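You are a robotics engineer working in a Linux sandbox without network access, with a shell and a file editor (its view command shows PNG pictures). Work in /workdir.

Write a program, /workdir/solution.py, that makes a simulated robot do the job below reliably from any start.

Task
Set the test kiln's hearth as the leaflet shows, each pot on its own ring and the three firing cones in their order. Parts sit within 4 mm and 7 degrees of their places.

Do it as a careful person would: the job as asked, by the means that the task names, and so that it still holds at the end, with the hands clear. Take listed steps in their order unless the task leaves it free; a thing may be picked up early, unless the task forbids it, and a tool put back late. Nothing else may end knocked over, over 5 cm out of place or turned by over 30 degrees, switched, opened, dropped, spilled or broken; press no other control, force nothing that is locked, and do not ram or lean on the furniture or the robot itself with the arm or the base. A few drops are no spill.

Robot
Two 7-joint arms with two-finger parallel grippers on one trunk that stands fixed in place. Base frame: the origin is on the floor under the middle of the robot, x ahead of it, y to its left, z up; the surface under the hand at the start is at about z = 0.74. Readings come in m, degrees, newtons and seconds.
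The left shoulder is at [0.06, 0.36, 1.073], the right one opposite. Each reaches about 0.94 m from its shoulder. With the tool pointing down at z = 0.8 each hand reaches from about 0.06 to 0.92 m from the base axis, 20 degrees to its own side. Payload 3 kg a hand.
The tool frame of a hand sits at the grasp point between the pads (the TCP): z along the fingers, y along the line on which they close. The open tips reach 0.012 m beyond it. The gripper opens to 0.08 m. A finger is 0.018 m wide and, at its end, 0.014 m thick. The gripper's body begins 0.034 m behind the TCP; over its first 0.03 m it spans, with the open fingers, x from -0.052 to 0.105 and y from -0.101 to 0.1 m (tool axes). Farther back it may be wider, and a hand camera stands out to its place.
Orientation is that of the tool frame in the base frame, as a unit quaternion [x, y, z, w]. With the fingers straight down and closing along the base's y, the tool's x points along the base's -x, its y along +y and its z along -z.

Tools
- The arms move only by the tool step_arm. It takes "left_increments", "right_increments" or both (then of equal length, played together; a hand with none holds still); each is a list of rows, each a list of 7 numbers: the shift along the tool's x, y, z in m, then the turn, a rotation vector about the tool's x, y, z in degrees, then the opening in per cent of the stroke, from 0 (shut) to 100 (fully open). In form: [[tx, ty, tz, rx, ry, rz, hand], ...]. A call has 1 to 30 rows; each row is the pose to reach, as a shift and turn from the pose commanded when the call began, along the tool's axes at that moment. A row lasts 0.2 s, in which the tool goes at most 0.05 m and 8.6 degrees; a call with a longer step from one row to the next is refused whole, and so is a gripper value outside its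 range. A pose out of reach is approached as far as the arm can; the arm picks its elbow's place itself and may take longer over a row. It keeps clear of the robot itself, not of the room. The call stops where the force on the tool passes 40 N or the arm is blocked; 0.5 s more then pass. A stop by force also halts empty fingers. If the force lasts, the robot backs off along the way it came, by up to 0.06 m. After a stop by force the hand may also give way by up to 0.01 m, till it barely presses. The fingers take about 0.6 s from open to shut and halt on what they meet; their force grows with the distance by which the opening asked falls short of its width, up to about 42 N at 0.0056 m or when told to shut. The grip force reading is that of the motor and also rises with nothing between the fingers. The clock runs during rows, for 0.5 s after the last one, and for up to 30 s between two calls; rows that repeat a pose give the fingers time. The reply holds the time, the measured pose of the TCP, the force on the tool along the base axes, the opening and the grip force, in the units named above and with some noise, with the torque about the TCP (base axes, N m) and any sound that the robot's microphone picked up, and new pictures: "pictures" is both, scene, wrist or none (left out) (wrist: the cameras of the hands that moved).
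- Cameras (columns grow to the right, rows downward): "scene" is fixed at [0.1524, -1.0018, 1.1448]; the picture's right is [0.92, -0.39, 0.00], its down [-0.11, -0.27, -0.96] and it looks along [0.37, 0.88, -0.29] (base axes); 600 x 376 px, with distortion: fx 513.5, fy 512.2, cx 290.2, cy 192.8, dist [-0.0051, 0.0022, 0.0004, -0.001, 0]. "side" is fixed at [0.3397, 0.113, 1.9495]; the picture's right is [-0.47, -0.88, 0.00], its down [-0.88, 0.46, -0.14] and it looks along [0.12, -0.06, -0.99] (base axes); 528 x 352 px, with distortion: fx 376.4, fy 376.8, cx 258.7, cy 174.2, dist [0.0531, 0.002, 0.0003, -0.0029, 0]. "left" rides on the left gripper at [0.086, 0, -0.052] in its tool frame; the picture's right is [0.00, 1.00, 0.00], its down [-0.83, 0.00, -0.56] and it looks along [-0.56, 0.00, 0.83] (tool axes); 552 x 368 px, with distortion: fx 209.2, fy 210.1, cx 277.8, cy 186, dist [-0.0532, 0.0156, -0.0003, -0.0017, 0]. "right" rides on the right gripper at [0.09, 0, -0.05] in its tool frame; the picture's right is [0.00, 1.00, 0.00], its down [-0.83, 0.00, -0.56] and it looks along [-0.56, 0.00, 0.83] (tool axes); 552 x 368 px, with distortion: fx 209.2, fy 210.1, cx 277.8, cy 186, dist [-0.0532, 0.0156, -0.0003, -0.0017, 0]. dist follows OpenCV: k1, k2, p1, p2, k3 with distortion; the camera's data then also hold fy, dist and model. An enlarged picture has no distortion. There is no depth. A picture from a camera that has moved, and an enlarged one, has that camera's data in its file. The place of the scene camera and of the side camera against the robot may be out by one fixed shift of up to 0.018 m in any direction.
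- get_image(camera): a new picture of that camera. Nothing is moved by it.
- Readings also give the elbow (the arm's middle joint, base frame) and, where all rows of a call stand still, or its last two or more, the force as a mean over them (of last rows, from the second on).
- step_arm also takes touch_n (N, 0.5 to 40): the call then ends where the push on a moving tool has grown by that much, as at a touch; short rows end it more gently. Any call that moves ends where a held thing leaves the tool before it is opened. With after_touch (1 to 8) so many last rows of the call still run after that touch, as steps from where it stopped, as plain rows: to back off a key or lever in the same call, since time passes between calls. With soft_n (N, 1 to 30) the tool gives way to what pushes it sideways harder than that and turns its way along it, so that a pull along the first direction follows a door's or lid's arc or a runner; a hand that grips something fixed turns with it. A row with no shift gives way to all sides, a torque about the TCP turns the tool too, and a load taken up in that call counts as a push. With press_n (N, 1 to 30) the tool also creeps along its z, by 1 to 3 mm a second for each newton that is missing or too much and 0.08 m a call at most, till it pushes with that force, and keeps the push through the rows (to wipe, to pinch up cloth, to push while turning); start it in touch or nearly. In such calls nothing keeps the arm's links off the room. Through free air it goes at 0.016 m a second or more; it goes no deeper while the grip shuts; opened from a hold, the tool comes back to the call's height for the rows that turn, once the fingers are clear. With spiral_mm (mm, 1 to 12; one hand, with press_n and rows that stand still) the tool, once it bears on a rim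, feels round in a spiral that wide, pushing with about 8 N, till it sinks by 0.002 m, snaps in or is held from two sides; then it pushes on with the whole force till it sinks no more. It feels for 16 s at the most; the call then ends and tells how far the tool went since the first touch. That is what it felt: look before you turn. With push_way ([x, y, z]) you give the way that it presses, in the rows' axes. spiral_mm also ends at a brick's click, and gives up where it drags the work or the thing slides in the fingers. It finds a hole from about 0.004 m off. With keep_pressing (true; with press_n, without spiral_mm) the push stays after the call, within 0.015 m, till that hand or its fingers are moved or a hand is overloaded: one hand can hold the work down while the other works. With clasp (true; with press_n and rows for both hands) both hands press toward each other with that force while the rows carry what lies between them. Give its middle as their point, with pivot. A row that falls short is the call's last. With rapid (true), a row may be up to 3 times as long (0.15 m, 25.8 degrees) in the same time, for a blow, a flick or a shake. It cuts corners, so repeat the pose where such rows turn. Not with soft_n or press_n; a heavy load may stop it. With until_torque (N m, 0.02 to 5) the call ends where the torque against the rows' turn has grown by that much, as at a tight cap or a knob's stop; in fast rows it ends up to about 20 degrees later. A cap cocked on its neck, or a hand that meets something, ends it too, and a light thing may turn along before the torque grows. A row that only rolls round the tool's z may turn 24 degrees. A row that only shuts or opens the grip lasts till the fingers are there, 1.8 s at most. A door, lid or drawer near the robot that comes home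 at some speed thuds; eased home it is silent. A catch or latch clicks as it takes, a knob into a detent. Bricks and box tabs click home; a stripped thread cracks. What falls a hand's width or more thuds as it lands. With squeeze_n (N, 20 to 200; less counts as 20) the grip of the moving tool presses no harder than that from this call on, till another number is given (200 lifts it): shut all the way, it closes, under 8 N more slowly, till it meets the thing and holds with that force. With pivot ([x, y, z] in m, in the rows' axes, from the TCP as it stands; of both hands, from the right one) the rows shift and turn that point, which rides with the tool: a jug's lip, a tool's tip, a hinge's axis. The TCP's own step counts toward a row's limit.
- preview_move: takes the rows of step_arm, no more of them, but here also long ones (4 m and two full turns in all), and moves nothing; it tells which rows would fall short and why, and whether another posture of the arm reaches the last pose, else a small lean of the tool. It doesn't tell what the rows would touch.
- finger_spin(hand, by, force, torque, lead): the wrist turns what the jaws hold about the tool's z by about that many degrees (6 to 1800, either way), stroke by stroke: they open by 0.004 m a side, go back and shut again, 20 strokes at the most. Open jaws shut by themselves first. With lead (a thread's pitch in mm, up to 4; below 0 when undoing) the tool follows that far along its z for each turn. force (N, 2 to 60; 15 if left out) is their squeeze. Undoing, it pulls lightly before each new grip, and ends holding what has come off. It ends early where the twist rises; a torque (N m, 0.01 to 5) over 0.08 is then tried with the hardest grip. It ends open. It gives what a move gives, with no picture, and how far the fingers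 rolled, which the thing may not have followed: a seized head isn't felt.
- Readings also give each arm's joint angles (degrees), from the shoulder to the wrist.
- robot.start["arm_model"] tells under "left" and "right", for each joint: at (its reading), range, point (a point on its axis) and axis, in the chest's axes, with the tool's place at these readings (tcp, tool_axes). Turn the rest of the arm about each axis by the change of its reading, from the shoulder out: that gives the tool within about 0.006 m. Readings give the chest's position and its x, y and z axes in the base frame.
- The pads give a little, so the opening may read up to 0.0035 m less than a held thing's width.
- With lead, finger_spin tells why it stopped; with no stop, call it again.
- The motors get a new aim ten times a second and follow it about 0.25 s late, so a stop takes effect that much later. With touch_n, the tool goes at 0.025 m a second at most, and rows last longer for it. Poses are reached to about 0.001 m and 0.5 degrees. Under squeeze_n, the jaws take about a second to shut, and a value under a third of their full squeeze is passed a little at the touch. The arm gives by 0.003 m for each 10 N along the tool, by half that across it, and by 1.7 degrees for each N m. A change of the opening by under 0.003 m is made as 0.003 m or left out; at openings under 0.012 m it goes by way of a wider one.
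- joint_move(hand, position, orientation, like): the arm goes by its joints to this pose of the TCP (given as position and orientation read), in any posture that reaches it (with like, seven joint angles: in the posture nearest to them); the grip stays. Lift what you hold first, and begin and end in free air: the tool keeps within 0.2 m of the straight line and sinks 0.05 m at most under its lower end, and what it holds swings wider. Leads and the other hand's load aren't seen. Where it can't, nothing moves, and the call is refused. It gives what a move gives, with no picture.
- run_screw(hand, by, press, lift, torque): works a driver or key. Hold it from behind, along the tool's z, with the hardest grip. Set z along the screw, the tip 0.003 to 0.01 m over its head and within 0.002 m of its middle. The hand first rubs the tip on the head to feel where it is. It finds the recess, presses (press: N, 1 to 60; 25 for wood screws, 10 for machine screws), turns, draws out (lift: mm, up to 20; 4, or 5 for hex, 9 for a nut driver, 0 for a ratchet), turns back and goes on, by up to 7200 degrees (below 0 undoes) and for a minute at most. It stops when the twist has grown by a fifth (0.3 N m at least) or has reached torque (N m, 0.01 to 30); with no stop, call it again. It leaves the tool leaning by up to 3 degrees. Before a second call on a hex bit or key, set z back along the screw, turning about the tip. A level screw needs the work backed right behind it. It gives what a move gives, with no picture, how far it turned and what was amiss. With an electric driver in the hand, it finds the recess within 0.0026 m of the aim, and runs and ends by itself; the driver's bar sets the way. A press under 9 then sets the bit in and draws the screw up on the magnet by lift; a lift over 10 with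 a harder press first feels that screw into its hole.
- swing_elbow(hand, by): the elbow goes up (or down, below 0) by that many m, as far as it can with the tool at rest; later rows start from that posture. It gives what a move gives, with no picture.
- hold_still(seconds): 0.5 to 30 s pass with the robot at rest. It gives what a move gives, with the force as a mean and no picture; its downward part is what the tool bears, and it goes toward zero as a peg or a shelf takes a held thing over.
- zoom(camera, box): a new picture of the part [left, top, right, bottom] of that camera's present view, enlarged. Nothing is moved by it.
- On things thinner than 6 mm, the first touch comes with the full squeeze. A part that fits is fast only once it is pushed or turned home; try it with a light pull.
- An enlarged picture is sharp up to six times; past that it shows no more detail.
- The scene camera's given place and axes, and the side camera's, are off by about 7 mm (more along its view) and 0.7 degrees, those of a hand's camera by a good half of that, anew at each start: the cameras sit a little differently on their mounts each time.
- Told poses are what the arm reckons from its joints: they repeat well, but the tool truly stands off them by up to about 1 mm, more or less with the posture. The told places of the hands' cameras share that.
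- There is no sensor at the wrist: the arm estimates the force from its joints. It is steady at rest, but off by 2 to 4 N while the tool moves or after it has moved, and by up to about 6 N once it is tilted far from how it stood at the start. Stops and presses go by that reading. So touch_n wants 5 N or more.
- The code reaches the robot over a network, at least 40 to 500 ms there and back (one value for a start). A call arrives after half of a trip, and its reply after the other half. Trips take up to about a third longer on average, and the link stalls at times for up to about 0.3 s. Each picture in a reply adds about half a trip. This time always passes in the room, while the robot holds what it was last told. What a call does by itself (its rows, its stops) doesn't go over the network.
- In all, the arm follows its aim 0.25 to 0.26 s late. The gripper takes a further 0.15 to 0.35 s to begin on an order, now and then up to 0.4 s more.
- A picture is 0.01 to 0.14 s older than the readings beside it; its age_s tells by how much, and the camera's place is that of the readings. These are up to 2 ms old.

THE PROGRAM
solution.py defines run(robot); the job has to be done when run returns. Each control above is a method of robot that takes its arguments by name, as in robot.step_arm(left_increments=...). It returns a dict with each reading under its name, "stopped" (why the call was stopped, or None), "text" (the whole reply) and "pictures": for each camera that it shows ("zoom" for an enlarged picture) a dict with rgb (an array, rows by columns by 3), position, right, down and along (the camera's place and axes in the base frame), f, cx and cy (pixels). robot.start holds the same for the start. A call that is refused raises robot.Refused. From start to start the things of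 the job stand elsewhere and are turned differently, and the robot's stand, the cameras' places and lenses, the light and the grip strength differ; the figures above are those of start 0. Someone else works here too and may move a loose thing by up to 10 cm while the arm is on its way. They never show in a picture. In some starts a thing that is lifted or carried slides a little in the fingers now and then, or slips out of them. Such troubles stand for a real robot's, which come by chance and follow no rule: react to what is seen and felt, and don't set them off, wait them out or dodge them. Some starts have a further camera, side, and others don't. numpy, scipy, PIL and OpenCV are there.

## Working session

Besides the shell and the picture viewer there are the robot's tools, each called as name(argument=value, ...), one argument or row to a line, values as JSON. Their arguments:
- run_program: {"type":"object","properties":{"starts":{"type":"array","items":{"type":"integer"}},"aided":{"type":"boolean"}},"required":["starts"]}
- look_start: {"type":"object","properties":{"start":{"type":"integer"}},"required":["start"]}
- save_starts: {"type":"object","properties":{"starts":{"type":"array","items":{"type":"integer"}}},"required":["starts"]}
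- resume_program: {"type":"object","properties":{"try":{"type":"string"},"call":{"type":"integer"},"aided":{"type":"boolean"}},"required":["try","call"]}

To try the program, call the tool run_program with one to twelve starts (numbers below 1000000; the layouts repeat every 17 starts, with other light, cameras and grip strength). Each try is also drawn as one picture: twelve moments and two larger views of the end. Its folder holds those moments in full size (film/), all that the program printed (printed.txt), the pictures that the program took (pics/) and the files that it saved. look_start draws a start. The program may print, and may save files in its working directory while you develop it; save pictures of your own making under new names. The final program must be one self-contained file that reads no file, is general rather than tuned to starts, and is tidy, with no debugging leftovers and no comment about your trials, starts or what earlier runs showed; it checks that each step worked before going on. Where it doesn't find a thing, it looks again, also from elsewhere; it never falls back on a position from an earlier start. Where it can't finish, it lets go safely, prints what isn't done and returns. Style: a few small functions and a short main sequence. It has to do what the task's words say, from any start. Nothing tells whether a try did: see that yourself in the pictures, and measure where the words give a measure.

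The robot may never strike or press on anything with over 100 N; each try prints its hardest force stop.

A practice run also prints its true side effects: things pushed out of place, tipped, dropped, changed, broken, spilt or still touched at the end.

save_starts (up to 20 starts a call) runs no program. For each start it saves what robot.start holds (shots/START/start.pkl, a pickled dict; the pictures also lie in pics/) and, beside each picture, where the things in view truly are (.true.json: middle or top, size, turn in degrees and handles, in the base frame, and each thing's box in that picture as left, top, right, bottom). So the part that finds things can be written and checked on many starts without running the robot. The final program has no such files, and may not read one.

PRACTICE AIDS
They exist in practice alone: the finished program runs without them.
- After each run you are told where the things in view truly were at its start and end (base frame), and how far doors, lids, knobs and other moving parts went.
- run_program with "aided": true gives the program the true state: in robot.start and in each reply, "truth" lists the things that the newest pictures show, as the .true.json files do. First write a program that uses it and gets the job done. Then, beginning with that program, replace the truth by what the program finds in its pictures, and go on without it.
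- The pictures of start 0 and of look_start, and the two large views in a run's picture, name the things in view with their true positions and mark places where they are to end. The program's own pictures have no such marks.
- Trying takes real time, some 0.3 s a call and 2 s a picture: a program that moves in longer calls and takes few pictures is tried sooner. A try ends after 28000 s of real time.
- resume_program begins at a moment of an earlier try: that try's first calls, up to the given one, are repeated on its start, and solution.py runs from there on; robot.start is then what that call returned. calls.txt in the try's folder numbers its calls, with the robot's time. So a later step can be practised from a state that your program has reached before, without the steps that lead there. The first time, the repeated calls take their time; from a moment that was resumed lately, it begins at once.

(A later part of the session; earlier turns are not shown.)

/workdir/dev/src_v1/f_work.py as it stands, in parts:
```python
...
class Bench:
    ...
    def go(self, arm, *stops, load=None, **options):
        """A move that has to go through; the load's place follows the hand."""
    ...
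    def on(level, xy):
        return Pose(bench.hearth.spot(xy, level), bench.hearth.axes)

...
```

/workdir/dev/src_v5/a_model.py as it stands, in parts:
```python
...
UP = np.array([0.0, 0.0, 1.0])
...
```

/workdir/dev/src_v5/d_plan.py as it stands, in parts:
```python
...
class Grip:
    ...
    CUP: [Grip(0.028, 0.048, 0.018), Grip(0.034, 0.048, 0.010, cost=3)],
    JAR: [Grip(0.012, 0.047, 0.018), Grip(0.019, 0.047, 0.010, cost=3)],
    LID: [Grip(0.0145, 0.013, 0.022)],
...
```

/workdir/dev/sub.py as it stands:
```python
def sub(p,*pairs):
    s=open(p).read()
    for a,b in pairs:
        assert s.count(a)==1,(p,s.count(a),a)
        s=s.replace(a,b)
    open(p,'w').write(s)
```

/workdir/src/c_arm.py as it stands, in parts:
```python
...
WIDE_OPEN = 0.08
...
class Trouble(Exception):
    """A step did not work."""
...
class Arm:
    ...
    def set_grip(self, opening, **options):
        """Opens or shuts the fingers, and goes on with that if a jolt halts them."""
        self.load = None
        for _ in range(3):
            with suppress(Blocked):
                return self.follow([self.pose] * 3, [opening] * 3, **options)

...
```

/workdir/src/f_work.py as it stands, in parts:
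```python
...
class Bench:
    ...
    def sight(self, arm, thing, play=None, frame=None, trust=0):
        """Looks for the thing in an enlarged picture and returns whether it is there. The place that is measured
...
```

```bash
cd /workdir; cat src/e_survey.py src/f_work.py
```

```text
# ---------------------------------------------------------------- getting to know the bench

WHOLE_BENCH = (0.27, 0.68)         # how far from the hearth things may stand


def within_reach(arm, pose):
    while arm.stretch(pose) > 0.68:
        pose = pose + 0.01 * (arm.shoulder - pose.at) * (1, 1, 0)
    return pose


def viewpoint(arm, target, distance, swing=0, lean=0):
    """A pose in reach from which the hand's camera faces the target."""
    pose = pointing(target, arm.bearing(target) + swing * arm.sign, lean)
    return within_reach(arm, pose + -pose.axes @ (arm.camera['position'] + distance * arm.camera['along']))


def parking(arm):
    return pointing((0.45, 0.42 * arm.sign, 1.08))


def overview(arm, yaw=0):
    """Poses from which a hand's camera takes in its side of the bench."""
    return [within_reach(arm, pointing((x, y * arm.sign, 1.08), yaw * arm.sign, lean)) for x, y, lean in (
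        (0.50, 0.42, -10), (0.68, 0.40, -15), (0.52, 0.10, -10), (0.66, 0.10, -15))]


def pictures_from(arm, poses, *zoom):
    """Pictures from the poses, after which the hand is parked."""
    views = []
    for pose in poses:
        arm.go(pose)
        views.append(arm.look(*zoom))
    arm.go(arm.pose + max(1.08 - arm.pose.at[2], 0) * UP, parking(arm))
    arm.straighten()
    return views


def first_look(arms, hearth):
    """Each hand in turn pictures its side of the bench and then the hearth from all round."""
    wide, close = [], []
    for arm in arms:
        pictures_from(arm, [])
    for arm in arms:
        wide += pictures_from(arm, overview(arm))
        guesses = search(hearth.moved(Pose(np.array([0.68, 0, BENCH]))), wide[-4:], (0.25, 0.25), cell=0.004)
        if not guesses:
            raise Trouble('the hearth was not found')
        hearth.set(guesses[0][1])
        middle = hearth.spot((0, 0))
        close += pictures_from(arm, [viewpoint(arm, middle, *how) for how in (
            (0.28, 90, 0), (0.26, 40, -20), (0.33, 0, 15), (0.26, -60, -10), (0.28, -130, 0))], middle, 0.11)
    calibrate(arms, wide + close, hearth)
    return wide


def calibrate(arms, views, hearth):
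    """Finds how each camera sits on its hand, and the hearth's place, from the rings in all views."""
    sightings = []
    for view in views:
        seen = hearth.moved(hearth)
        if fit(seen, [view], (20, 20, 14, 0, 0, 3)) > 0.4 and fit(seen, [view], (2, 2, 2, 1, 1, 1)) > 0.6:
            trace = Trace(seen, view, view.clear(), 0.001)
            offsets, strength = trace.peaks()
            sightings.append((trace, offsets, np.sqrt(strength)))
    if any(sum(trace.view.lens is arm.lens for trace, _, _ in sightings) < 4 for arm in arms):
        raise Trouble("the hearth's rings were not seen well enough to calibrate the cameras")

    def misfit(x):
        for k, arm in enumerate(arms):
            arm.lens.mount[:] = x[4 + 9 * k:13 + 9 * k]
        hearth.set(Pose(x[:3], spin(x[3] * UP)))
        priors = np.r_[(x[2] - BENCH) / 0.0001, x[4:] / np.tile(np.repeat([0.006, 0.007, 0.0007], 3), len(arms))]
        return np.concatenate([weight * (trace.shifts(hearth) - offsets) / 0.0013 for trace, offsets, weight in sightings] + [priors])
    x = least_squares(misfit, np.r_[hearth.at, np.radians(hearth.yaw), np.zeros(9 * len(arms))], x_scale=0.001).x
    misfit(least_squares(misfit, x, x_scale=0.001, loss='soft_l1', f_scale=0.6).x)


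def room_heights(views, things):
    """Tall wherever the bench's top is not seen (kiln, leaflet, wall) and where the kiln's handles stand out,
    but level beyond the bench's open front and right edges; and the corner where these meet."""
    grid = CORNER + CELL * np.dstack(np.indices(CELLS))
    free = plan_view(views, [view.clear() for view in views], 'bench', grid, BENCH)[0] > 0.6
    free = cv2.morphologyEx(free.astype(np.uint8), cv2.MORPH_OPEN, disc(0.005))
    front, right = np.argmax(free.sum(1) * CELL > 0.6), np.argmax(free.sum(0) * CELL > 0.2)
    covered = Relief(0, things).widened[max(MARGINS)] > 0
    tall = cv2.morphologyEx(((free == 0) & ~covered).astype(np.uint8), cv2.MORPH_OPEN, disc(0.03))
    tall[:front + 14] = tall[front + 14]
    tall[:, :right + 14] = tall[:, [right + 14]]
    cores = (cv2.distanceTransform(tall, cv2.DIST_L2, 5) * CELL > 0.14) * (1 - tall[0])
    tall = cv2.dilate(tall, disc(0.005)) | cv2.dilate(cores, np.ones((int(0.09 / CELL), int(0.4 / CELL))))
    return np.where(tall, BENCH + 0.34, BENCH).astype(np.float32), grid[front, right]


def cone_in(rack, colour, views):
    """The cone of that colour, in the rack's hole where most of that colour stands."""
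    def seen(hole):
        points = np.array([[rack.spot(hole, z) for z in (0.025, 0.035, 0.045)]])
        return sum(sample(view.like(colour), view.project(points)).sum() for view in views)
    return Thing(rack.spot(max(RACK_HOLES, key=seen), CONE_FOOT), rack.axes, colour + ' cone', CONE, colour)


# ---------------------------------------------------------------- the bench and what is known of it

class Bench:
    """The two arms, the things as they were last seen, and the goal of each part in the leaflet's order."""

    def __init__(self, robot):
        self.arms = [Arm(robot, side) for side in SIDES]
        self.hearth = part('hearth', HEARTH, 'brick')
        self.things, self.goals = [self.hearth], {}
        self.room, self.corner = BENCH, CORNER
        self.stops = []            # where an arm has met something or fallen short

    def others(self, *left_out):
        return [thing for thing in self.things if thing not in left_out]

    def relief(self, *left_out):
        return Relief(self.room, self.others(*left_out))

    def named(self, name):
        return [thing for thing in self.things if thing.name == name]

    def to_do(self):
        return [thing for thing, goal in self.goals.items() if not seated(thing, goal, 1.25)]

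    def arm_for(self, thing):
        return self.arms[int(thing.at[1] < self.hearth.at[1])]

    def socket(self, pose):
        """The thing into whose hole this pose goes and that hole, or None."""
        return next(((thing, hole) for thing in self.things for hole in thing.shape.holes
                     if np.linalg.norm((thing.spot(hole) - pose.at)[:2]) < 0.007
                     and 0.002 < pose.at[2] - thing.at[2] < thing.shape.height), None)

    def park(self):
        """Takes both hands out of the way; one that still holds something first lowers it till it rests."""
        for arm in sorted(self.arms, key=lambda arm: -arm.pose.axes[2, 2]):
            if arm.load:
                arm.go(arm.pose + (BENCH - arm.load.points[:, 2].min() - 0.005) * UP, step=0.005, touch_n=6)
                arm.set_grip(min(arm.opening + 0.012, WIDE_OPEN))
            if np.linalg.norm(arm.pose.at - parking(arm).at) > 0.01:
                with suppress(OutOfReach):
                    self.travel(arm, parking(arm))
                arm.straighten()

    def face(self, arm, pose):
        """Brings an open hand as near as it gets to a pose from which it is to look."""
        with suppress(OutOfReach):
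            self.travel(arm, pose, grip=WIDE_OPEN)

    def travel(self, arm, end, grip=None):
        """Up, across and down, no higher than hand and load need to clear everything."""
        relief, start = self.relief(arm.load), arm.pose
        carried = finger_points(max(arm.opening, grip or 0))
        if arm.load:
            carried = np.r_[carried, start.inverse().world(surface(arm.load))]
        level = max(pose.at[2] + relief.depth(np.r_[arm_points(arm, pose), pose.world(carried)], 0.010) + 0.015
                    for pose in [start] + arm.between(start, end, 0.012))
        above = [pose + max(min(level, 1.12) - pose.at[2], 0) * UP for pose in (start, end)]
        if arm.load and not arm.can_reach(*above, end):
            raise OutOfReach(arm, end, 'would fall short')
        if above[0].at[2] > start.at[2] + 0.002:
            arm.go(above[0], step=0.02)
        arm.go(above[1], grip=grip, step=0.03 if arm.load else 0.045)
        if above[1].at[2] > end.at[2]:
            arm.go(end, step=0.02)

    def survey(self):
        views = first_look(self.arms, self.hearth)
        wanted = [part('three-ring shelf', MIDDLE_SHELF, 'white'), part('top shelf', TOP_SHELF, 'white')]
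        wanted += [part(colour + ' cup', CUP, colour) for colour in ('yellow', 'red', 'white')]
        wanted += [part(colour + ' bottle', BOTTLE, colour) for colour in ('green', 'blue', 'black')]
        wanted += [part('short prop', SHORT_PROP, 'brown') for _ in PINS] + [part('jar', JAR, 'brown')]
        wanted += [part('tall prop', TALL_PROP, 'tan') for _ in PINS] + [part('lid', LID, 'brown')]
        wanted += [part('rack', RACK, 'tan'), part('cone holder', HOLDER, 'brick')]
        yaws = [-50, 50]
        for thing in wanted:
            while not find(thing, [Pose(self.hearth.at + STAND.height * thing.shelf * UP)], views, WHOLE_BENCH, self.things):
                if not yaws:
                    raise Trouble(f'the {thing.name} was not found')
                yaw = yaws.pop()
                views += [view for arm in self.arms for view in pictures_from(arm, overview(arm, yaw))]
            self.things.append(thing)
        self.things += [Thing(shelf.at - STAND.height * UP, shelf.axes, 'stand', STAND) for shelf in wanted[:2]]
        self.things += [cone_in(*self.named('rack'), colour, views) for colour in CONE_COLOURS]
        self.room, self.corner = room_heights(views, self.things)

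    def sight(self, arm, thing, play=None, frame=None, trust=0):
        """Looks for the thing in an enlarged picture and returns whether it is there. The place that is measured
        is taken over if more than the share trust of its features is found."""
        view = arm.look(thing.middle, 0.6 * max(thing.shape.height, 2 * thing.shape.radius) + 0.012)
        seen, known = thing.moved(thing), self.others(thing)
        share = fit(seen, [view], play, known, frame)
        there = share > 0.62 and not view.coloured(seen, 'bench', known) > 0.3
        if there and share > trust:
            thing.set(seen)
        return there

    def centred(self, arm, pose):
        """The pose itself or, if it goes into a hole, the pose in that hole as it is seen now."""
        if not (pose.upright and self.socket(pose)):
            return pose
        thing, hole = self.socket(pose)
        if not self.sight(arm, thing, trust=0.85):
            raise Lost(thing, 'is not where it was')
        return Pose(np.r_[thing.spot(hole)[:2], pose.at[2]], pose.axes)

    def review(self, arm):
        """Sees that the loose things in view still stand where they stood."""
        view = arm.look()
        for thing in self.others(self.hearth):
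            if thing.at[2] < BENCH + 0.002 and thing.colour and view.coloured(thing, 'bench', self.others(thing)) > 0.5:
                raise Lost(thing, 'has been moved')

    def resting(self, thing):
        """The poses in which a thing may have come to rest about its last place: on any top or in a hole, at any tilt."""
        if thing.shape not in GRIPS:
            return [Pose(np.r_[thing.at[:2], BENCH + STAND.height * thing.shelf])]
        near = [other for other in self.others(thing) if other.shape.flat and gaps(thing.at * (1, 1, 0), other) < 0.06]
        levels = [BENCH] + [other.spot((0, 0))[2] for other in near]
        levels += [other.at[2] + CONE_FOOT for other in near if other.shape.holes and thing.shape is CONE]
        levels += [self.goals[thing].at[2]] * bool(gaps(thing.at * (1, 1, 0), self.hearth) < 0.06)
        ways = [thing.shape.tilted(tilt) for tilt in range(0, 181, 18)] + [BOTTLE.tilted(90, 45)] * (thing.shape is BOTTLE)
        return [way + np.r_[thing.at[:2], level] for level in set(np.round(levels, 3)) for way in ways]

    def look_for(self, thing):
        """Finds a thing anew: from several sides of where it was last, then all over the bench."""
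        self.park()
        arm, poses, views = self.arm_for(thing), self.resting(thing), []
        riders = {rider: thing.inverse() @ rider for rider in self.things if thing in (self.socket(rider) or ())}
        target = np.r_[thing.at[:2], max(pose.at[2] for pose in poses if pose.upright)]
        rounds = [([(arm, viewpoint(arm, target, 0.24, swing, -10)) for swing in (0, 70, -75, -130)], (0.13, 0.13)),
                  ([(arm, pose) for arm in self.arms for pose in overview(arm) + [parking(arm)]], (0.4, 0.9))]
        for stations, span in rounds:
            relief = self.relief()
            for arm, pose in stations:
                self.face(arm, pose + max(relief.depth(arm_points(arm, pose), 0.016) + 0.06, 0) * UP)
                views.append(arm.look())
            if find(thing, poses, views, span, self.others(thing, *riders)):
                for rider, seat in riders.items():
                    rider.set(thing @ seat)
                return
        raise Trouble(f'the {thing.name} was not found again')

    def inspect(self, parts):
        """Measures the parts of one level once more, from a second side where one is hidden."""
        target = self.hearth.spot((0, 0), min(thing.middle[2] for thing in parts) - BENCH)
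        for arm in self.arms[::-1]:
            if parts:
                self.park()
                self.face(arm, viewpoint(arm, target, 0.24, 0, -10))
                parts = [thing for thing in parts if not self.sight(arm, thing)]
        for thing in parts:
            self.look_for(thing)
```

```bash
cd /workdir; cat src/g_parts.py src/z_main.py; cat dev/mk.sh dev/rec.py
```

```text
# ---------------------------------------------------------------- handling the small parts

class NoWay(Trouble):
    """No grasp has room."""

    def __init__(self, thing):
        super().__init__(f'no way was found to take the {thing.name} to its place')


def seated(thing, goal, slack=1.0):
    twist = wrap(thing.yaw - goal.yaw, thing.shape.period) if thing.shape.period else 0
    return thing.upright and np.linalg.norm(thing.at - goal.at) < 0.0028 * slack and abs(twist) < 4.5 * slack


def over(thing, tool, gap):
    """The tool raised, with the fingers sliding past the thing, till their tips are that far clear of it."""
    way = unit(UP - tool.axes[2, 1] * tool.axes[:, 1])
    return tool + ((thing.points @ way).max() - (tool.world(finger_points(0.02)) @ way).min() + gap) * way


def choose(bench, thing, goal):
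    """The best plan that the arm can carry out and that keeps away from where it has met something."""
    for plan in plans(bench.arms, bench.relief(thing), thing, goal)[:8]:
        ends = thing @ plan.pick, goal @ plan.place
        met = any(stop.arm is plan.arm and alike(stop.pose, end, 0.08, 18) for stop in bench.stops for end in ends)
        if not met and plan.arm.can_reach(*(end + rise * UP for end in ends for rise in (0.08, 0, 0.08))):
            return plan
    raise NoWay(thing)


def approach(bench, arm, thing, above, opening):
    """Brings the hand to a pose above the thing, checking the things around, and measures it from there."""
    bench.travel(arm, above + max(BENCH + 0.16 - above.at[2], 0) * UP, grip=opening)
    bench.review(arm)
    arm.go(above, step=0.025)
    thing.set(bench.centred(arm, thing))
    if not bench.sight(arm, thing, (1.5, 1.5, 0, 0, 0, 3) if thing.upright and bench.socket(thing) else None):
        raise Lost(thing, 'is not where it was')


def take(bench, plan, thing):
    arm, grip = plan.arm, plan.grip
    approach(bench, arm, thing, over(thing, thing @ plan.pick, 0.02), grip.width + grip.spare)
    tool = thing @ plan.pick
    across, clear = tool.axes[:, 1], over(thing, tool, 0.004)
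    for shift in (0, 0.0015, -0.0015):
        arm.go(clear + shift * across, step=0.008)
        arm.go(tool + shift * across, step=0.005, touch_n=7)
        if arm.pose.at[2] < tool.at[2] + 0.003:
            break
    else:
        raise Lost(thing, 'was in the way of the fingers')
    arm.set_grip(0, squeeze_n=20 if thing.shape is CONE else 200)
    if abs(arm.opening - grip.width) > 0.004:
        arm.set_grip(grip.width + grip.spare)
        raise Lost(thing, 'was missed by the fingers')
    thing.set(thing + (arm.pose.at - tool.at) @ across * across)
    arm.load = thing


def feel_held(bench, plan):
    """Measures how the load sits in the fingers; from the side the camera can't tell."""
    thing = plan.arm.load
    if not plan.sideways:
        bench.sight(plan.arm, thing, (6, 2, 8, 2, 8, 5 * bool(thing.shape.period)), plan.arm.pose, trust=0.9)


def put(bench, plan, goal):
    """Sets the load down on the goal and lets go. Returns whether it sits there."""
    arm, thing = plan.arm, plan.arm.load
    turning, on_bench = plan.place @ plan.pick.inverse(), thing.moved(goal).points[:, 2].min() < BENCH + 0.003
    engages, hover = (0, 0.03) if on_bench else (ENGAGES.get(thing.shape, 0), 0.014)
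    press = 0.006 if on_bench else 0.003 if thing.shape is CONE else -0.0005       # a shelf would tip under a push

    def tool(height):
        return goal @ turning @ thing.inverse() @ arm.pose + height * UP
    bench.travel(arm, tool(engages + hover))
    goal = bench.centred(arm, goal)
    feel_held(bench, plan)
    for attempt, shift in enumerate([(0, 0), (0, 0), *0.0018 * compass(4), *0.003 * compass(6)]):
        arm.settle(tool(engages + 0.003) + np.r_[shift, 0], 0.0005 if thing.shape is CONE else 0.001)
        arm.go(arm.pose + (goal.at[2] - thing.at[2] - press) * UP, step=0.0012, touch_n=6)
        if thing.at[2] < goal.at[2] + 0.004 or (attempt and not engages):
            break
        arm.go(arm.pose + 0.014 * UP, step=0.005)
        feel_held(bench, plan)
    else:
        raise Trouble(f'the {thing.name} would not go into its place')
    thing.set(goal @ turning)
    if not let_go(bench, plan, thing):
        bench.look_for(thing)
    return seated(thing, goal)


def let_go(bench, plan, thing):
    """Opens the fingers and lifts them off; a part that clings to a pad is set down again.
    Returns whether the part is then seen standing there."""
    arm, low = plan.arm, plan.arm.pose
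    for wider in (0, 0.008, 0.016):
        arm.set_grip(plan.grip.width + min(plan.grip.spare, 0.012) + wider)
        arm.go(over(thing, low, 0.02), step=0.008)
        if plan.sideways or not thing.upright:
            return False
        if bench.sight(arm, thing):
            return True
        if not bench.sight(arm, thing.moved(thing + (arm.pose.at - low.at)), (6, 12, 8, 12, 12, 0), arm.pose):
            return False
        arm.go(low + -0.003 * UP, step=0.005, touch_n=6)
    raise Trouble(f'the {thing.name} clings to the fingers')


def transfer(bench, thing, goal):
    """Takes the thing to the goal, or back to where it stood if that fails. Returns whether it sits on the goal."""
    plan = choose(bench, thing, goal)
    take(bench, plan, thing)
    origin = Pose(thing.at, thing.axes)
    try:
        return put(bench, plan, goal)
    finally:
        if plan.arm.load:
            put(bench, replace(plan, place=plan.pick), origin)


# ---------------------------------------------------------------- handling the shelves

def lay_shelf(bench, shelf, goal):
    """Levers the shelf off its stand and lays it on the props, or back on its stand if that fails."""
    arm = bench.arm_for(shelf)
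    bench.face(arm, viewpoint(arm, shelf.middle, 0.27, 0, -10))
    bench.review(arm)
    if not bench.sight(arm, shelf, (6, 6, 0, 0, 0, 4)):
        raise Lost(shelf, 'is not where it was')
    ways = shelf_plans(arm, bench.room, bench.others(shelf), shelf, goal)
    if not ways:
        raise NoWay(shelf)
    plan = ways[min(sum(stop.arm is arm for stop in bench.stops), len(ways) - 1)]
    path, origin = levering(shelf, plan), Pose(shelf.at, shelf.axes)
    try:
        take_shelf(bench, plan, shelf, path)
        return put_shelf(bench, plan, goal)
    finally:
        if arm.load:
            bench.travel(arm, path[-1][0])
            ease_off(arm, path[::-1])
            shelf.set(origin)


def take_shelf(bench, plan, shelf, path):
    arm = plan.arm
    bench.travel(arm, path[0][0] + 0.06 * UP, grip=path[0][1])
    arm.go(path[0][0], step=0.02)
    for k, (pose, opening) in enumerate(path[1:]):
        try:
            arm.go(pose, grip=opening, step=0.005)
        except Blocked:
            ease_off(arm, path[k::-1])
            raise
    with suppress(Blocked):
        arm.go(arm.pose + -0.004 * UP, grip=0, squeeze_n=200)
    arm.set_grip(0)
    if abs(arm.opening - shelf.shape.height) > 0.003:
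        ease_off(arm, path[::-1])
        raise Lost(shelf, 'was missed by the fingers')
    outward = arm.sign * shelf.axes[:, 1]
    shelf.set(arm.pose @ plan.hold.inverse())
    arm.load = shelf
    arm.go(arm.pose + (0.035 * UP + 0.012 * outward), step=0.008)


def ease_off(arm, path):
    """Opens the fingers little by little and draws them off a shelf."""
    for opening in np.arange(arm.opening + 0.005, path[0][1], 0.006):
        arm.set_grip(opening)
    for pose, opening in path:
        with suppress(Blocked):
            arm.go(pose, grip=opening, step=0.008)


def put_shelf(bench, plan, goal):
    """Lowers the held shelf over the pins while the other hand's camera watches it."""
    arm, shelf = plan.arm, plan.arm.load
    watcher = next(other for other in bench.arms if other is not arm)

    def tool(height):
        return landing(goal, arm.sign) @ shelf.inverse() @ arm.pose + height * UP
    bench.travel(arm, tool(0.04))
    bench.face(watcher, viewpoint(watcher, shelf.middle, 0.27, 0, -10))
    for shift in [(0, 0), (0, 0), *0.002 * compass(4)]:
        for play in ((12, 12, 8, 3, 3, 6), (4, 4, 3, 1, 1, 2)):
            if not bench.sight(watcher, shelf, play):
                raise Trouble(f'the {shelf.name} was not seen in the hand')
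            arm.go(tool(0.025) + np.r_[shift, 0], step=0.005)
        arm.go(tool(0.001) + np.r_[shift, 0], step=0.0015, touch_n=7)
        if shelf.at[2] < goal.at[2] + 0.01:
            break
        arm.go(tool(0.028), step=0.005)
    else:
        raise Trouble(f'the {shelf.name} would not go over the pins')
    ease_off(arm, leaving(goal, replace(plan, hold=shelf.inverse() @ arm.pose)))
    shelf.set(goal)
    if not (bench.sight(watcher, shelf, (5, 5, 5, 2, 2, 3)) and seated(shelf, goal)):
        raise Trouble(f'the {shelf.name} does not lie on its props')
    return True


# ---------------------------------------------------------------- the job

@contextmanager
def recovering(bench):
    """Finds again what a step has lost, and notes where an arm has met something."""
    try:
        bench.park()
        yield
    except Lost as loss:
        print(loss)
        bench.look_for(loss.thing)
    except Blocked as stop:
        print(stop)
        bench.stops.append(stop)


def bring(bench, thing, goal):
    """Brings the thing to the goal, seeing to whatever is moved, dropped or in the way meanwhile."""
    for _ in range(10):
        with recovering(bench):
            try:
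                if thing.fallen:
                    stand_up(bench, thing)
                elif (lay_shelf if thing.shelf else transfer)(bench, thing, goal):
                    return
            except NoWay:
                if not (tug(bench, thing) or clear_around(bench, thing)):
                    raise
    raise Trouble(f'the {thing.name} would not sit in its place')


def stand_up(bench, thing):
    """Turns a fallen thing back onto its foot or, failing that, lays it where that can be done."""
    for pose in free_spots(bench, thing, bench.others(thing))[:6]:
        with suppress(NoWay):
            return transfer(bench, thing, pose)
    raise NoWay(thing)


def open_bench(bench, thing, reliefs, lanes):
    """Places on the bench with room for the thing, out of the lanes; the nearest first."""
    reach = max(thing.shape.radius, thing.fallen * thing.shape.height / 2) + 0.012
    around = np.c_[np.r_[compass(8) / 2, compass(24)] * reach, np.full(32, 0.001)]
    places = itertools.product(np.arange(bench.corner[0] + reach + 0.008, 1, 0.02), np.arange(bench.corner[1] + 0.1, 0.7, 0.02))
    spots = [Pose(np.array([x, y, BENCH]), turn('z', 37 * k)) for k, (x, y) in enumerate(places)]
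    return [spot for spot in sorted(spots, key=lambda spot: np.linalg.norm(spot.at - thing.at))
            if max(relief.depth(spot.world(around), 0.016) for relief in reliefs) < 0 and gaps(lanes, thing.moved(spot)).min() > 0.025]


def free_spots(bench, thing, later, lanes=np.zeros((1, 3)), worst=np.inf):
    """Poses on the bench, best first, from which the thing can go on when the bench is as in later."""
    now, then, shape = bench.relief(thing), Relief(bench.room, later), thing.shape
    tilts = (0, RIGHTS[shape] / 2, RIGHTS[shape], 135 if shape is LID else 88) if thing.fallen else (0,)
    spots = open_bench(bench, thing, (now, then), lanes) if plans(bench.arms, now, thing, thing) else []
    found = []
    for k, spot in enumerate(spots[:600:5]):
        for rank, tilt in enumerate(tilts):
            pose = spot @ shape.tilted(tilt)
            there = plans(bench.arms, now, thing, pose)
            step = (thing.moved(pose), spot @ shape.tilted(tilts[1])) if rank == 3 else (thing.moved(spot), bench.goals[thing])
            onward = there and plans(bench.arms, then, *step)
            if onward and onward[0].cost < worst:
                found.append((there[0].cost + onward[0].cost + (0, 2, 4, 16)[rank] + 10 * np.linalg.norm(spot.at - thing.at), pose))
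        if any(cost < 5 + 0.6 * k for cost, _ in found):
            break
    if not found:
        raise NoWay(thing)
    return [pose for _, pose in sorted(found, key=lambda way: way[0])]


def tugs(bench, thing):
    """The ways to slide a part a little, under the shut finger tips, to where it can be taken: cost, arm, tool, shift."""
    relief, top = bench.relief(thing), np.r_[thing.middle[:2], thing.points[:, 2].max()]
    tools = [pointing(top, yaw, lean) @ Pose(-0.012 * UP) for yaw in range(0, 360, 15) for lean in (0, -15, 15, 30)]
    across = unit(thing.axes[:, 1] * (1, 1, 0))
    for length, way in itertools.product((0.02, 0.04, 0.06, 0.09), compass(12)):
        shift, shares = length * way @ (across, np.cross(across, UP)), np.linspace(0, 1, round(length / 0.012) + 1)
        end, rolls = thing.moved(thing + shift), not thing.shape.period and abs(shift @ across) > 0.018
        free = max(relief.depth(surface(thing) + share * shift + 0.002 * UP, 0.003) for share in shares[1:]) < 0
        if free and not rolls and (end.middle[:2] > bench.corner + 0.03).all():
            for onward, arm, tool in itertools.product(plans(bench.arms, relief, end, end)[:1], bench.arms, tools):
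                cost = max(relief.cost(arm, tool + share * shift, 0) for share in shares) + 8 * (1 + tool.axes[2, 2])
                yield onward.cost / 2 + cost + 50 * length, arm, tool, shift


def wedged(bench, thing):
    return not any(plan.cost < 18 for plan in plans(bench.arms, bench.relief(thing), thing, thing))


def tug(bench, thing):
    """Slides a low part that is wedged out into the open. Returns whether it did."""
    if not (thing.fallen or thing.shape is HOLDER) or not wedged(bench, thing):
        return False
    for cost, arm, tool, shift in sorted(tugs(bench, thing), key=lambda way: way[0])[:8]:
        if cost < np.inf and arm.can_reach(tool + 0.08 * UP, tool, tool + shift):
            approach(bench, arm, thing, tool + 0.05 * UP, 0)
            arm.go(tool + -0.004 * UP, step=0.004, touch_n=6)
            with suppress(OutOfReach):
                arm.go(arm.pose + shift, step=0.002, press_n=9)
            thing.set(thing + shift)
            arm.go(arm.pose + 0.03 * UP, step=0.005)
            bench.look_for(thing)
            return True
    return False


def clear_around(bench, thing):
    """Moves the nearest loose part away from the thing. Returns whether there was one."""
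    reach = thing.shape.radius + 0.09
    near = [other for other in bench.to_do() if other is not thing and not other.shelf and not bench.socket(other)
            and np.linalg.norm((other.middle - thing.middle)[:2]) < reach + 0.02]
    for other in sorted(near, key=lambda other: np.linalg.norm(other.middle - thing.middle)):
        zone = np.c_[thing.middle[:2] + np.concatenate([share * reach * compass(24) for share in (0.3, 0.65, 1)]), np.zeros(72)]
        with suppress(NoWay):
            bring(bench, other, free_spots(bench, other, bench.others(other), zone)[0])
            return True
    return False


def make_room(bench):
    """Looks ahead through the steps and sets aside what a shelf would hit or the stack would shut in."""
    parts, futures, lanes = bench.to_do(), [], []
    loose = [thing for thing in parts if thing.upright and not thing.shelf and not bench.socket(thing)]
    for k, thing in enumerate(parts):
        futures.append(bench.others(*parts[:k + 1]) + [earlier.moved(bench.goals[earlier]) for earlier in parts[:k]])
        if thing.shelf:
            fixed = [other for other in futures[k] if other not in loose]
            lanes += [(k, plan.lane) for plan in shelf_plans(bench.arm_for(thing), bench.room, fixed, thing, bench.goals[thing])[:1]]
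    for k, thing in enumerate(parts):
        if thing in loose:
            ahead = np.concatenate([lane for when, lane in lanes if when < k] + [np.zeros((1, 3))])
            ways = plans(bench.arms, Relief(bench.room, futures[k]), thing, bench.goals[thing])
            cost = ways[0].cost if ways and gaps(ahead, thing).min() > 0.012 else np.inf
            for _ in range(0 if ways else 3):
                with recovering(bench):
                    if wedged(bench, thing) and not tug(bench, thing):
                        clear_around(bench, thing)
            if cost > 9:
                with suppress(NoWay):
                    bring(bench, thing, free_spots(bench, thing, futures[k], ahead, cost - 2)[0])


def leaflet(bench):
    """The parts in the leaflet's order, each with its place."""
    first = HEARTH.height
    second = first + 0.088 + MIDDLE_SHELF.height
    third = second + 0.060 + TOP_SHELF.height
    steps = [('tall prop', first, PINS), ('black bottle', first, [BACK_RING]), ('green bottle', first, [LEFT_RING]),
             ('blue bottle', first, [RIGHT_RING]), ('three-ring shelf', second - MIDDLE_SHELF.height, [(0, 0)]),
             ('short prop', second, PINS), ('red cup', second, [BACK_RING]), ('white cup', second, [LEFT_RING]),
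             ('yellow cup', second, [RIGHT_RING]), ('top shelf', third - TOP_SHELF.height, [(0, 0)]),
             ('cone holder', third, [HOLDER_FRAME]), ('jar', third, [JAR_RING]), ('lid', third + JAR.height - ENGAGES[LID], [JAR_RING])]
    steps += [(colour + ' cone', third + CONE_FOOT, [np.add(HOLDER_FRAME, hole)]) for colour, hole in zip(CONE_COLOURS, CONE_HOLES)]
    return {thing: Pose(bench.hearth.spot(place, level), bench.hearth.axes) for name, level, places in steps
            for thing, place in zip(sorted(bench.named(name), key=lambda thing: thing.at[1]), places)}


def set_level(bench, parts):
    """Sets the parts that stand on one level, looks them over and sets again what is off."""
    make_room(bench)
    for _ in range(3):
        for thing in parts:
            if thing in bench.to_do():
                bring(bench, thing, bench.goals[thing])
        bench.inspect([thing for thing in parts if not thing.shelf])
        if not set(parts) & set(bench.to_do()):
            return
    raise Trouble('a level would not stay as it was set')


def run(robot):
    bench = Bench(robot)
    try:
        bench.survey()
        bench.goals = leaflet(bench)
        parts = list(bench.goals)
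        middle, top = (k for k, thing in enumerate(parts) if thing.shelf)
        for level in (parts[:middle], parts[middle:top], parts[top:]):
            set_level(bench, level)
    except (Trouble, robot.Refused) as trouble:
        print(f'Stopped because {trouble}. Not set:', ', '.join(thing.name for thing in bench.to_do()) or 'all parts')
    with suppress(Trouble, robot.Refused):
        bench.park()
#!/bin/bash
cd /workdir; cat src/[a-z]_*.py dev/rec.py $@ > solution.py; python3 -m py_compile solution.py && wc -l solution.py


# ---- dev instrumentation
import pickle, time, traceback, os
LOG = []; TRUTH = {}; OUT = open('trace.txt', 'w'); CALLS = [0]; JOINTS = open('joints.txt', 'w')
def note(*a):
    print(CALLS[0], *a, file=OUT, flush=True)
def r1(x): return np.round(np.array(x) * 1000, 1).tolist()
class Spy:
    def __init__(s, r): s.r = r; s.start = r.start; s.Refused = r.Refused
    def __getattr__(s, n):
        def f(**kw):
            CALLS[0] += 1
            out = getattr(s.r, n)(**kw)
            if out.get('truth'): TRUTH['now'] = out['truth']
            if n == 'preview_move' and 'short' in out['text']: note('   preview:', out['text'][:200])
            if n == 'step_arm':
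                h = 'left' if 'left_increments' in kw else 'right'
                if out['stopped']: note('   STOP', out['stopped'][:90], out[h + '_position'], out[h + '_force'], out[h + '_opening'])
                snd = {k: v for k, v in out.items() if 'sound' in k or 'hear' in k}
                if snd: note('   SOUND', snd)
                print(CALLS[0], h, out[h + '_position'], [round(a) for a in out[h + '_joint angles']], out[h + '_elbow'], out[h + '_force'], out[h + '_opening'], file=JOINTS, flush=True)
                TRUTH['elbow'] = max(TRUTH.get('elbow', 0), out['left_elbow'][1])
            return out
        return f
def true_of(thing):
    key = {'three-ring shelf': 'three', 'top shelf': 'top kiln', 'tall prop': 'tall', 'short prop': 'short', 'jar': 'brown', 'lid': 'salt jar lid', 'cone holder': 'cone plaque'}.get(thing.name, thing.name.split()[0])
    c = [t for t in TRUTH.get('now', []) if t['name'].startswith(key) and thing.name.split()[-1].replace('holder', 'plaque') in t['name']]
    return min(c, key=lambda t: np.linalg.norm(t['centre'] - thing.middle)) if c else None
_look = Arm.look
def _logged(self, at=None, radius=None):
    v = _look(self, at, radius)
    LOG.append(dict(call=CALLS[0], hand=self.side, pose=(self.pose.at, self.pose.axes), opening=self.opening, pic=v.picture, truth=TRUTH.get('now')))
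    return v
Arm.look = _logged
_fit = fit
def fit(thing, views, play=None, known=(), frame=None):
    before = thing.moved(thing); share = _fit(thing, views, play, known, frame)
    if len(views) == 1 and LOG and views[0].picture is LOG[-1]['pic'] and 'dist' not in views[0].picture and thing.name != 'hearth':
        LOG[-1].setdefault('fits', []).append(dict(name=thing.name, before=(before.at, before.axes), after=(thing.at, thing.axes), play=play, share=share, frame=frame and (frame.at, frame.axes), known=[(t.name, t.at, t.axes) for t in known]))
        t = true_of(thing)
        note('  fit', thing.name, 'held' if play and play[2] else '', 'share %.2f' % share, 'moved', r1(thing.at - before.at), 'tilt %.1f' % np.degrees(np.arccos(min(1, thing.axes[2, 2]))), 'dyaw %.1f' % wrap(thing.yaw - before.yaw), 'z %.4f' % thing.at[2],
             ('err', r1(thing.middle - t['centre']), t['tilt'], round(wrap(thing.yaw - t['yaw'], 90)) if thing.shape.period else '') if t else '')
    return share
_move = Arm.go
def _moved(self, *stops, **kw):
    _move(self, *stops, **kw); st = self.reading['stopped']
    e = self.pose.at - stops[-1].at; a = np.degrees(Rotation.from_matrix(self.pose.axes.T @ stops[-1].axes).magnitude())
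    if not st and (np.linalg.norm(e) > 0.0045 or a > 1.5): note('   OFF', self.side, r1(e), round(a, 1), 'at', np.round(stops[-1].at, 3), 'stretch %.3f' % self.stretch(stops[-1]), self.reading[self.side + '_joint angles'])
Arm.go = _moved
_grip = Arm.set_grip
def _gripped(self, opening, **kw):
    _grip(self, opening, **kw)
    if opening == 0: note('  shut', self.opening, self.reading[self.side + '_finger_force'], self.reading[self.side + '_force'])
Arm.set_grip = _gripped
_settle = Arm.settle
def _settled(self, pose, within):
    c = CALLS[0]; _settle(self, pose, within); note('  settle', CALLS[0] - c, r1(self.pose.at - pose.at))
Arm.settle = _settled
def _wrap(name, text, after=None):
    f = getattr(Bench, name, None) or globals()[name]
    def g(self, *a, **k):
        note(name, text(self, *a))
        try: r = f(self, *a, **k)
        except Trouble as e:
            note('  !!', type(e).__name__, e); raise
        if after: note('  ->', name, after(self, r, *a))
        return r
    if hasattr(Bench, name): setattr(Bench, name, g)
    else: globals()[name] = g
def _state(b):
    return dict(things=[(t.name, t.at, t.axes) for t in b.things], mounts={a.side: a.lens.mount.copy() for a in b.arms}, steps=[(b.things.index(t), g.at, g.axes) for t, g in b.goals.items()], corner=b.corner)
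STATES = {}
def _start(b, t, g, *a):
    STATES[CALLS[0]] = _state(b); return '%s %s -> %s' % (t.name, np.round(t.at, 3), r1(g.at - b.hearth.at))
def _found(b, r, t):
    tr = true_of(t); return '%s middle %s tilt %.0f' % (t.name, np.round(t.middle, 3), np.degrees(np.arccos(min(1, t.axes[2, 2])))) + (' err %s tilt %s' % (r1(t.middle - tr['centre']), tr['tilt']) if tr else '')
_wrap('bring', _start)
_wrap('take', lambda b, p, t: '%s cost %.1f tips %d pick %s place %s' % (p.arm.side, p.cost, 1000 * p.grip.tips, np.round(p.arm.unwound(t @ p.pick)[3:]), np.round(np.degrees(np.arctan2(-p.place.axes[1, 0], -p.place.axes[0, 0])))))
_wrap('take_shelf', lambda b, p, t, *a: '%s cost %.1f hold %s %s' % (p.arm.side, p.cost, r1(p.hold.at), np.round(p.hold.axes[:, 2], 2)))
_wrap('look_for', lambda b, t: t.name, _found); _wrap('free_spots', lambda b, t, *a: t.name, lambda b, r, *a: '%s tilt %.0f' % (np.round(r[0].at, 3), np.degrees(np.arccos(min(1, r[0].axes[2, 2]))))); _wrap('inspect', lambda b, p: ''); _wrap('clear_around', lambda b, t: t.name); _wrap('tug', lambda b, t: '%s %s' % (t.name, np.round(t.middle, 3)), lambda b, r, t: r)
_init = Bench.__init__
def _inited(self, robot):
    _init(self, robot); TRUTH['bench'] = self
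Bench.__init__ = _inited
_run = run
def run(robot):
    t0 = time.time()
    try: _run(Spy(robot))
    except Exception: print(traceback.format_exc()[-900:])
    b = TRUTH['bench']
    note('end', 'elbow y', TRUTH.get('elbow'), 'hearth', b.hearth.at, 'cpu', round(time.process_time()), 'real', round(time.time() - t0))
    pickle.dump(dict(log=LOG, mounts={a.side: a.lens.mount for a in b.arms}, hearth=(b.hearth.at, b.hearth.axes), states=STATES, room=np.asarray(b.room) > 0.9), open('log.pkl', 'wb'))
```

```bash
cd /workdir; cp -r src dev/src_v6; cat dev/sub.py; cat dev/rig3.py; cat dev/sum.py; cat dev/endpics.py
```

```text
def sub(p,*pairs):
    s=open(p).read()
    for a,b in pairs:
        assert s.count(a)==1,(p,s.count(a),a)
        s=s.replace(a,b)
    open(p,'w').write(s)

def set_level(bench, parts):
    jar, = bench.named('jar'); rng = np.random.default_rng(int(bench.hearth.at[0] * 1e6)); res = {}
    for _ in range(3):
        with recovering(bench):
            plan = choose(bench, jar, jar); arm = plan.arm; yaw0 = arm.unwound(jar @ plan.pick)[5]; home = jar.at.copy()
            approach(bench, arm, jar, over(jar, jar @ plan.pick, 0.02), 0.065); break
    out = open('rig.txt', 'w')
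    for k in range(140):
        tips, squeeze = [(0.014, 200), (0.019, 200), (0.022, 200), (0.025, 200)][k % 4]
        try:
            yaw = yaw0 + rng.uniform(-15, 15)
            tool = Pose(jar.at) @ holding(Grip(tips, 0.047, 0.018), yaw, 0) + np.r_[rng.normal(0, 0.0006, 3)]
            arm.go(over(jar, tool, 0.006), tool, grip=0.065, step=0.012)
            arm.set_grip(0, squeeze_n=squeeze); o, f = arm.opening, arm.reading[arm.side + '_finger_force']; z = arm.pose.at[2] - 0.012 - BENCH
            jar.set(jar + (arm.pose.at - tool.at) @ tool.axes[:, 1] * tool.axes[:, 1]); arm.load = jar
            back = np.clip(home - jar.at, -0.005, 0.005) * (1, 1, 0)
            arm.go(arm.pose + 0.006 * UP, arm.pose + (back + 0.006 * UP), arm.pose + (back + 0.0005 * UP), step=0.004)
            arm.set_grip(0.059); low = arm.pose
            arm.go(over(jar, arm.pose, 0.015), step=0.012)
            v = arm.look(jar.middle, 0.04); t = true_of(jar); d = (t['centre'] - jar.middle) * 1000
            print(k, tips, squeeze, o, f, round(wrap(yaw - t['yaw'])), *np.round(d @ tool.axes, 1), t['tilt'], round(z * 1000, 1), file=out, flush=True)
            for n in range(4):
                if t['centre'][2] < 0.762: break
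                arm.go(low + -(0.003 + 0.002 * n) * UP, step=0.005, touch_n=6); arm.set_grip(0.067); arm.go(over(jar, low, 0.02), step=0.008)
                arm.look(); t = true_of(jar); print(k, 'trouble: freeing', n, t['centre'], t['tilt'], file=out, flush=True)
            if t['tilt'] > 10 or abs(t['centre'][2] - 0.759) > 0.003: break
            jar.set(Pose(np.r_[t['centre'][:2], BENCH])); LOG.clear()
        except Trouble as e:
            print(k, 'trouble', e, file=out, flush=True); arm.load = None; arm.set_grip(0.07); arm.go(arm.pose + 0.05 * UP); arm.look(); t = true_of(jar)
            if t['tilt'] > 10: break
            jar.set(Pose(np.r_[t['centre'][:2], BENCH]))
    raise Trouble('end of the test')
import sys,glob,re
# short digest of traces: only what is unusual
for d in sorted(glob.glob('/workdir/runs/%s_start*'%sys.argv[1]),key=lambda d:int(d.split('start')[1])):
    print('==',d.split('/')[-1],open(d+'/printed.txt').read().strip().replace('\n',' | ')[:600])
    cur=''
    for l in open(d+'/trace.txt'):
        l=l.strip(); w=l.split()
        if w[1] in('bring',): cur=l[:34]
        show=any(k in l for k in ('!!','OFF','SOUND','free_spot','clear_around','tug','look_for','RIG',' end ')) or ('STOP' in l)
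        m=re.search(r'share ([\d.]+) moved \[(.*?)\] tilt ([\d.]+) dyaw ([-\d.]+)',l)
        if m:
            mv=max(abs(float(x)) for x in m.group(2).split(','))
            show=float(m.group(1))<0.78 or mv>3 or (float(m.group(3))>2.5 and 'shelf' not in l) or abs(float(m.group(4)))>4
            e=re.search(r"'err', \[(.*?)\]",l)
            if e and max(abs(float(x)) for x in e.group(1).split(','))>2.2: show=True
        m=re.search(r'cost ([\d.]+)',l)
        if m and float(m.group(1))>8: show=True
        if show: print('  ',re.sub(r'\s+',' ',l).replace('stopped in row','row').replace('the force on the tool changed by as much as was asked; the','touch')[:175])
# montage of the last zoom of the holder in each run of a batch, with the last measured offsets of holder and cones
from load import *
import glob
ims=[]
for d in sorted(glob.glob('/workdir/runs/%s_start*'%sys.argv[1]),key=lambda d:int(d.split('start')[1])):
    D=pickle.load(open(d+'/log.pkl','rb')); S=D['states'][max(D['states'])]
    goals={S['things'][k][0]:Pose(at,ax) for k,at,ax in S['steps']}; txt=[]; pic=None
    for n in ('cone holder','pink cone','yellow cone','green cone'):
        L=[(l,f) for l in D['log'] for f in l.get('fits',[]) if f['name']==n and f['share']>0.62]
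        if not L: continue
        l,f=L[-1]; t=mk(n,*f['after']); g=goals[n]
        txt.append('%s %.1fmm %+.1f°'%(n.split()[0],np.linalg.norm(t.at-g.at)*1000,wrap(t.yaw-g.yaw,t.shape.period)))
        if n=='cone holder': pic=l
    print(d.split('/')[-1],' | '.join(txt))
    if pic:
        im=cv2.resize(pic['pic']['rgb'][::-1,::-1],(330,220),interpolation=cv2.INTER_AREA); cv2.putText(im,d.split('start')[1],(4,16),0,0.55,(255,255,0),1); ims.append(im)
while len(ims)%4: ims.append(np.zeros_like(ims[0]))
cv2.imwrite('/tmp/m.png',np.vstack([np.hstack(ims[i:i+4]) for i in range(0,len(ims),4)])[...,::-1])
```

```bash
cd /workdir; python3 - <<'E'
import sys; sys.path.insert(0,'dev')
from sub import sub
sub('src/d_plan.py',("JAR: [Grip(0.012, 0.047, 0.018), Grip(0.019, 0.047, 0.010, cost=3)],","JAR: [Grip(0.0145, 0.047, 0.018), Grip(0.0205, 0.047, 0.010, cost=3)],"))
sub('src/g_parts.py',("""    for wider in (0, 0.008, 0.016):
        arm.set_grip(plan.grip.width + min(plan.grip.spare, 0.012) + wider)
""","""    for wider, deeper in ((0, 0.004), (0.008, 0.006), (0.016, 0.008)):
        arm.set_grip(plan.grip.width + min(plan.grip.spare, 0.012) + wider)
"""),
("""(6, 12, 8, 12, 12, 0), arm.pose):
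            return False
        arm.go(low + -0.003 * UP, step=0.005, touch_n=6)
    raise Trouble(f'the {thing.name} clings to the fingers')
""","""(6, 12, 8, 12, 12, 0), arm.pose, least=0.5):
            return False
        arm.go(low + -deeper * UP, step=0.005, touch_n=6)
    arm.set_grip(WIDE_OPEN)
    return False
"""))
sub('src/f_work.py',("def sight(self, arm, thing, play=None, frame=None, trust=0):","def sight(self, arm, thing, play=None, frame=None, least=0.62, trust=0):"),
("""        \"\"\"Looks for the thing in an enlarged picture and returns whether it is there. The place that is measured
        is taken over if more than the share trust of its features is found.\"\"\"""",
"""        \"\"\"Looks for the thing in an enlarged picture. It is there if the share least of its features is found,
        and the place that is measured is taken over from the share trust on.\"\"\""""),
("there = share > 0.62 and","there = share > least and"))
sub('src/z_main.py',("except (Trouble, robot.Refused) as trouble:","except Exception as trouble:"))
E
sh dev/mk.sh
```

```text
1664 solution.py
```

```bash
cd /workdir; python3 - <<'E'
import sys; sys.path.insert(0,'dev')
from sub import sub
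sub('src/g_parts.py',("""    arm.set_grip(WIDE_OPEN)
    return False
""","""    return False
"""))
E
cat src/[a-z]_*.py > solution.py; python3 -m py_compile solution.py; python3 -m pyflakes solution.py 2>&1 | head; wc -l solution.py
```

```text
python3.13: No module named pyflakes
1570 solution.py
```

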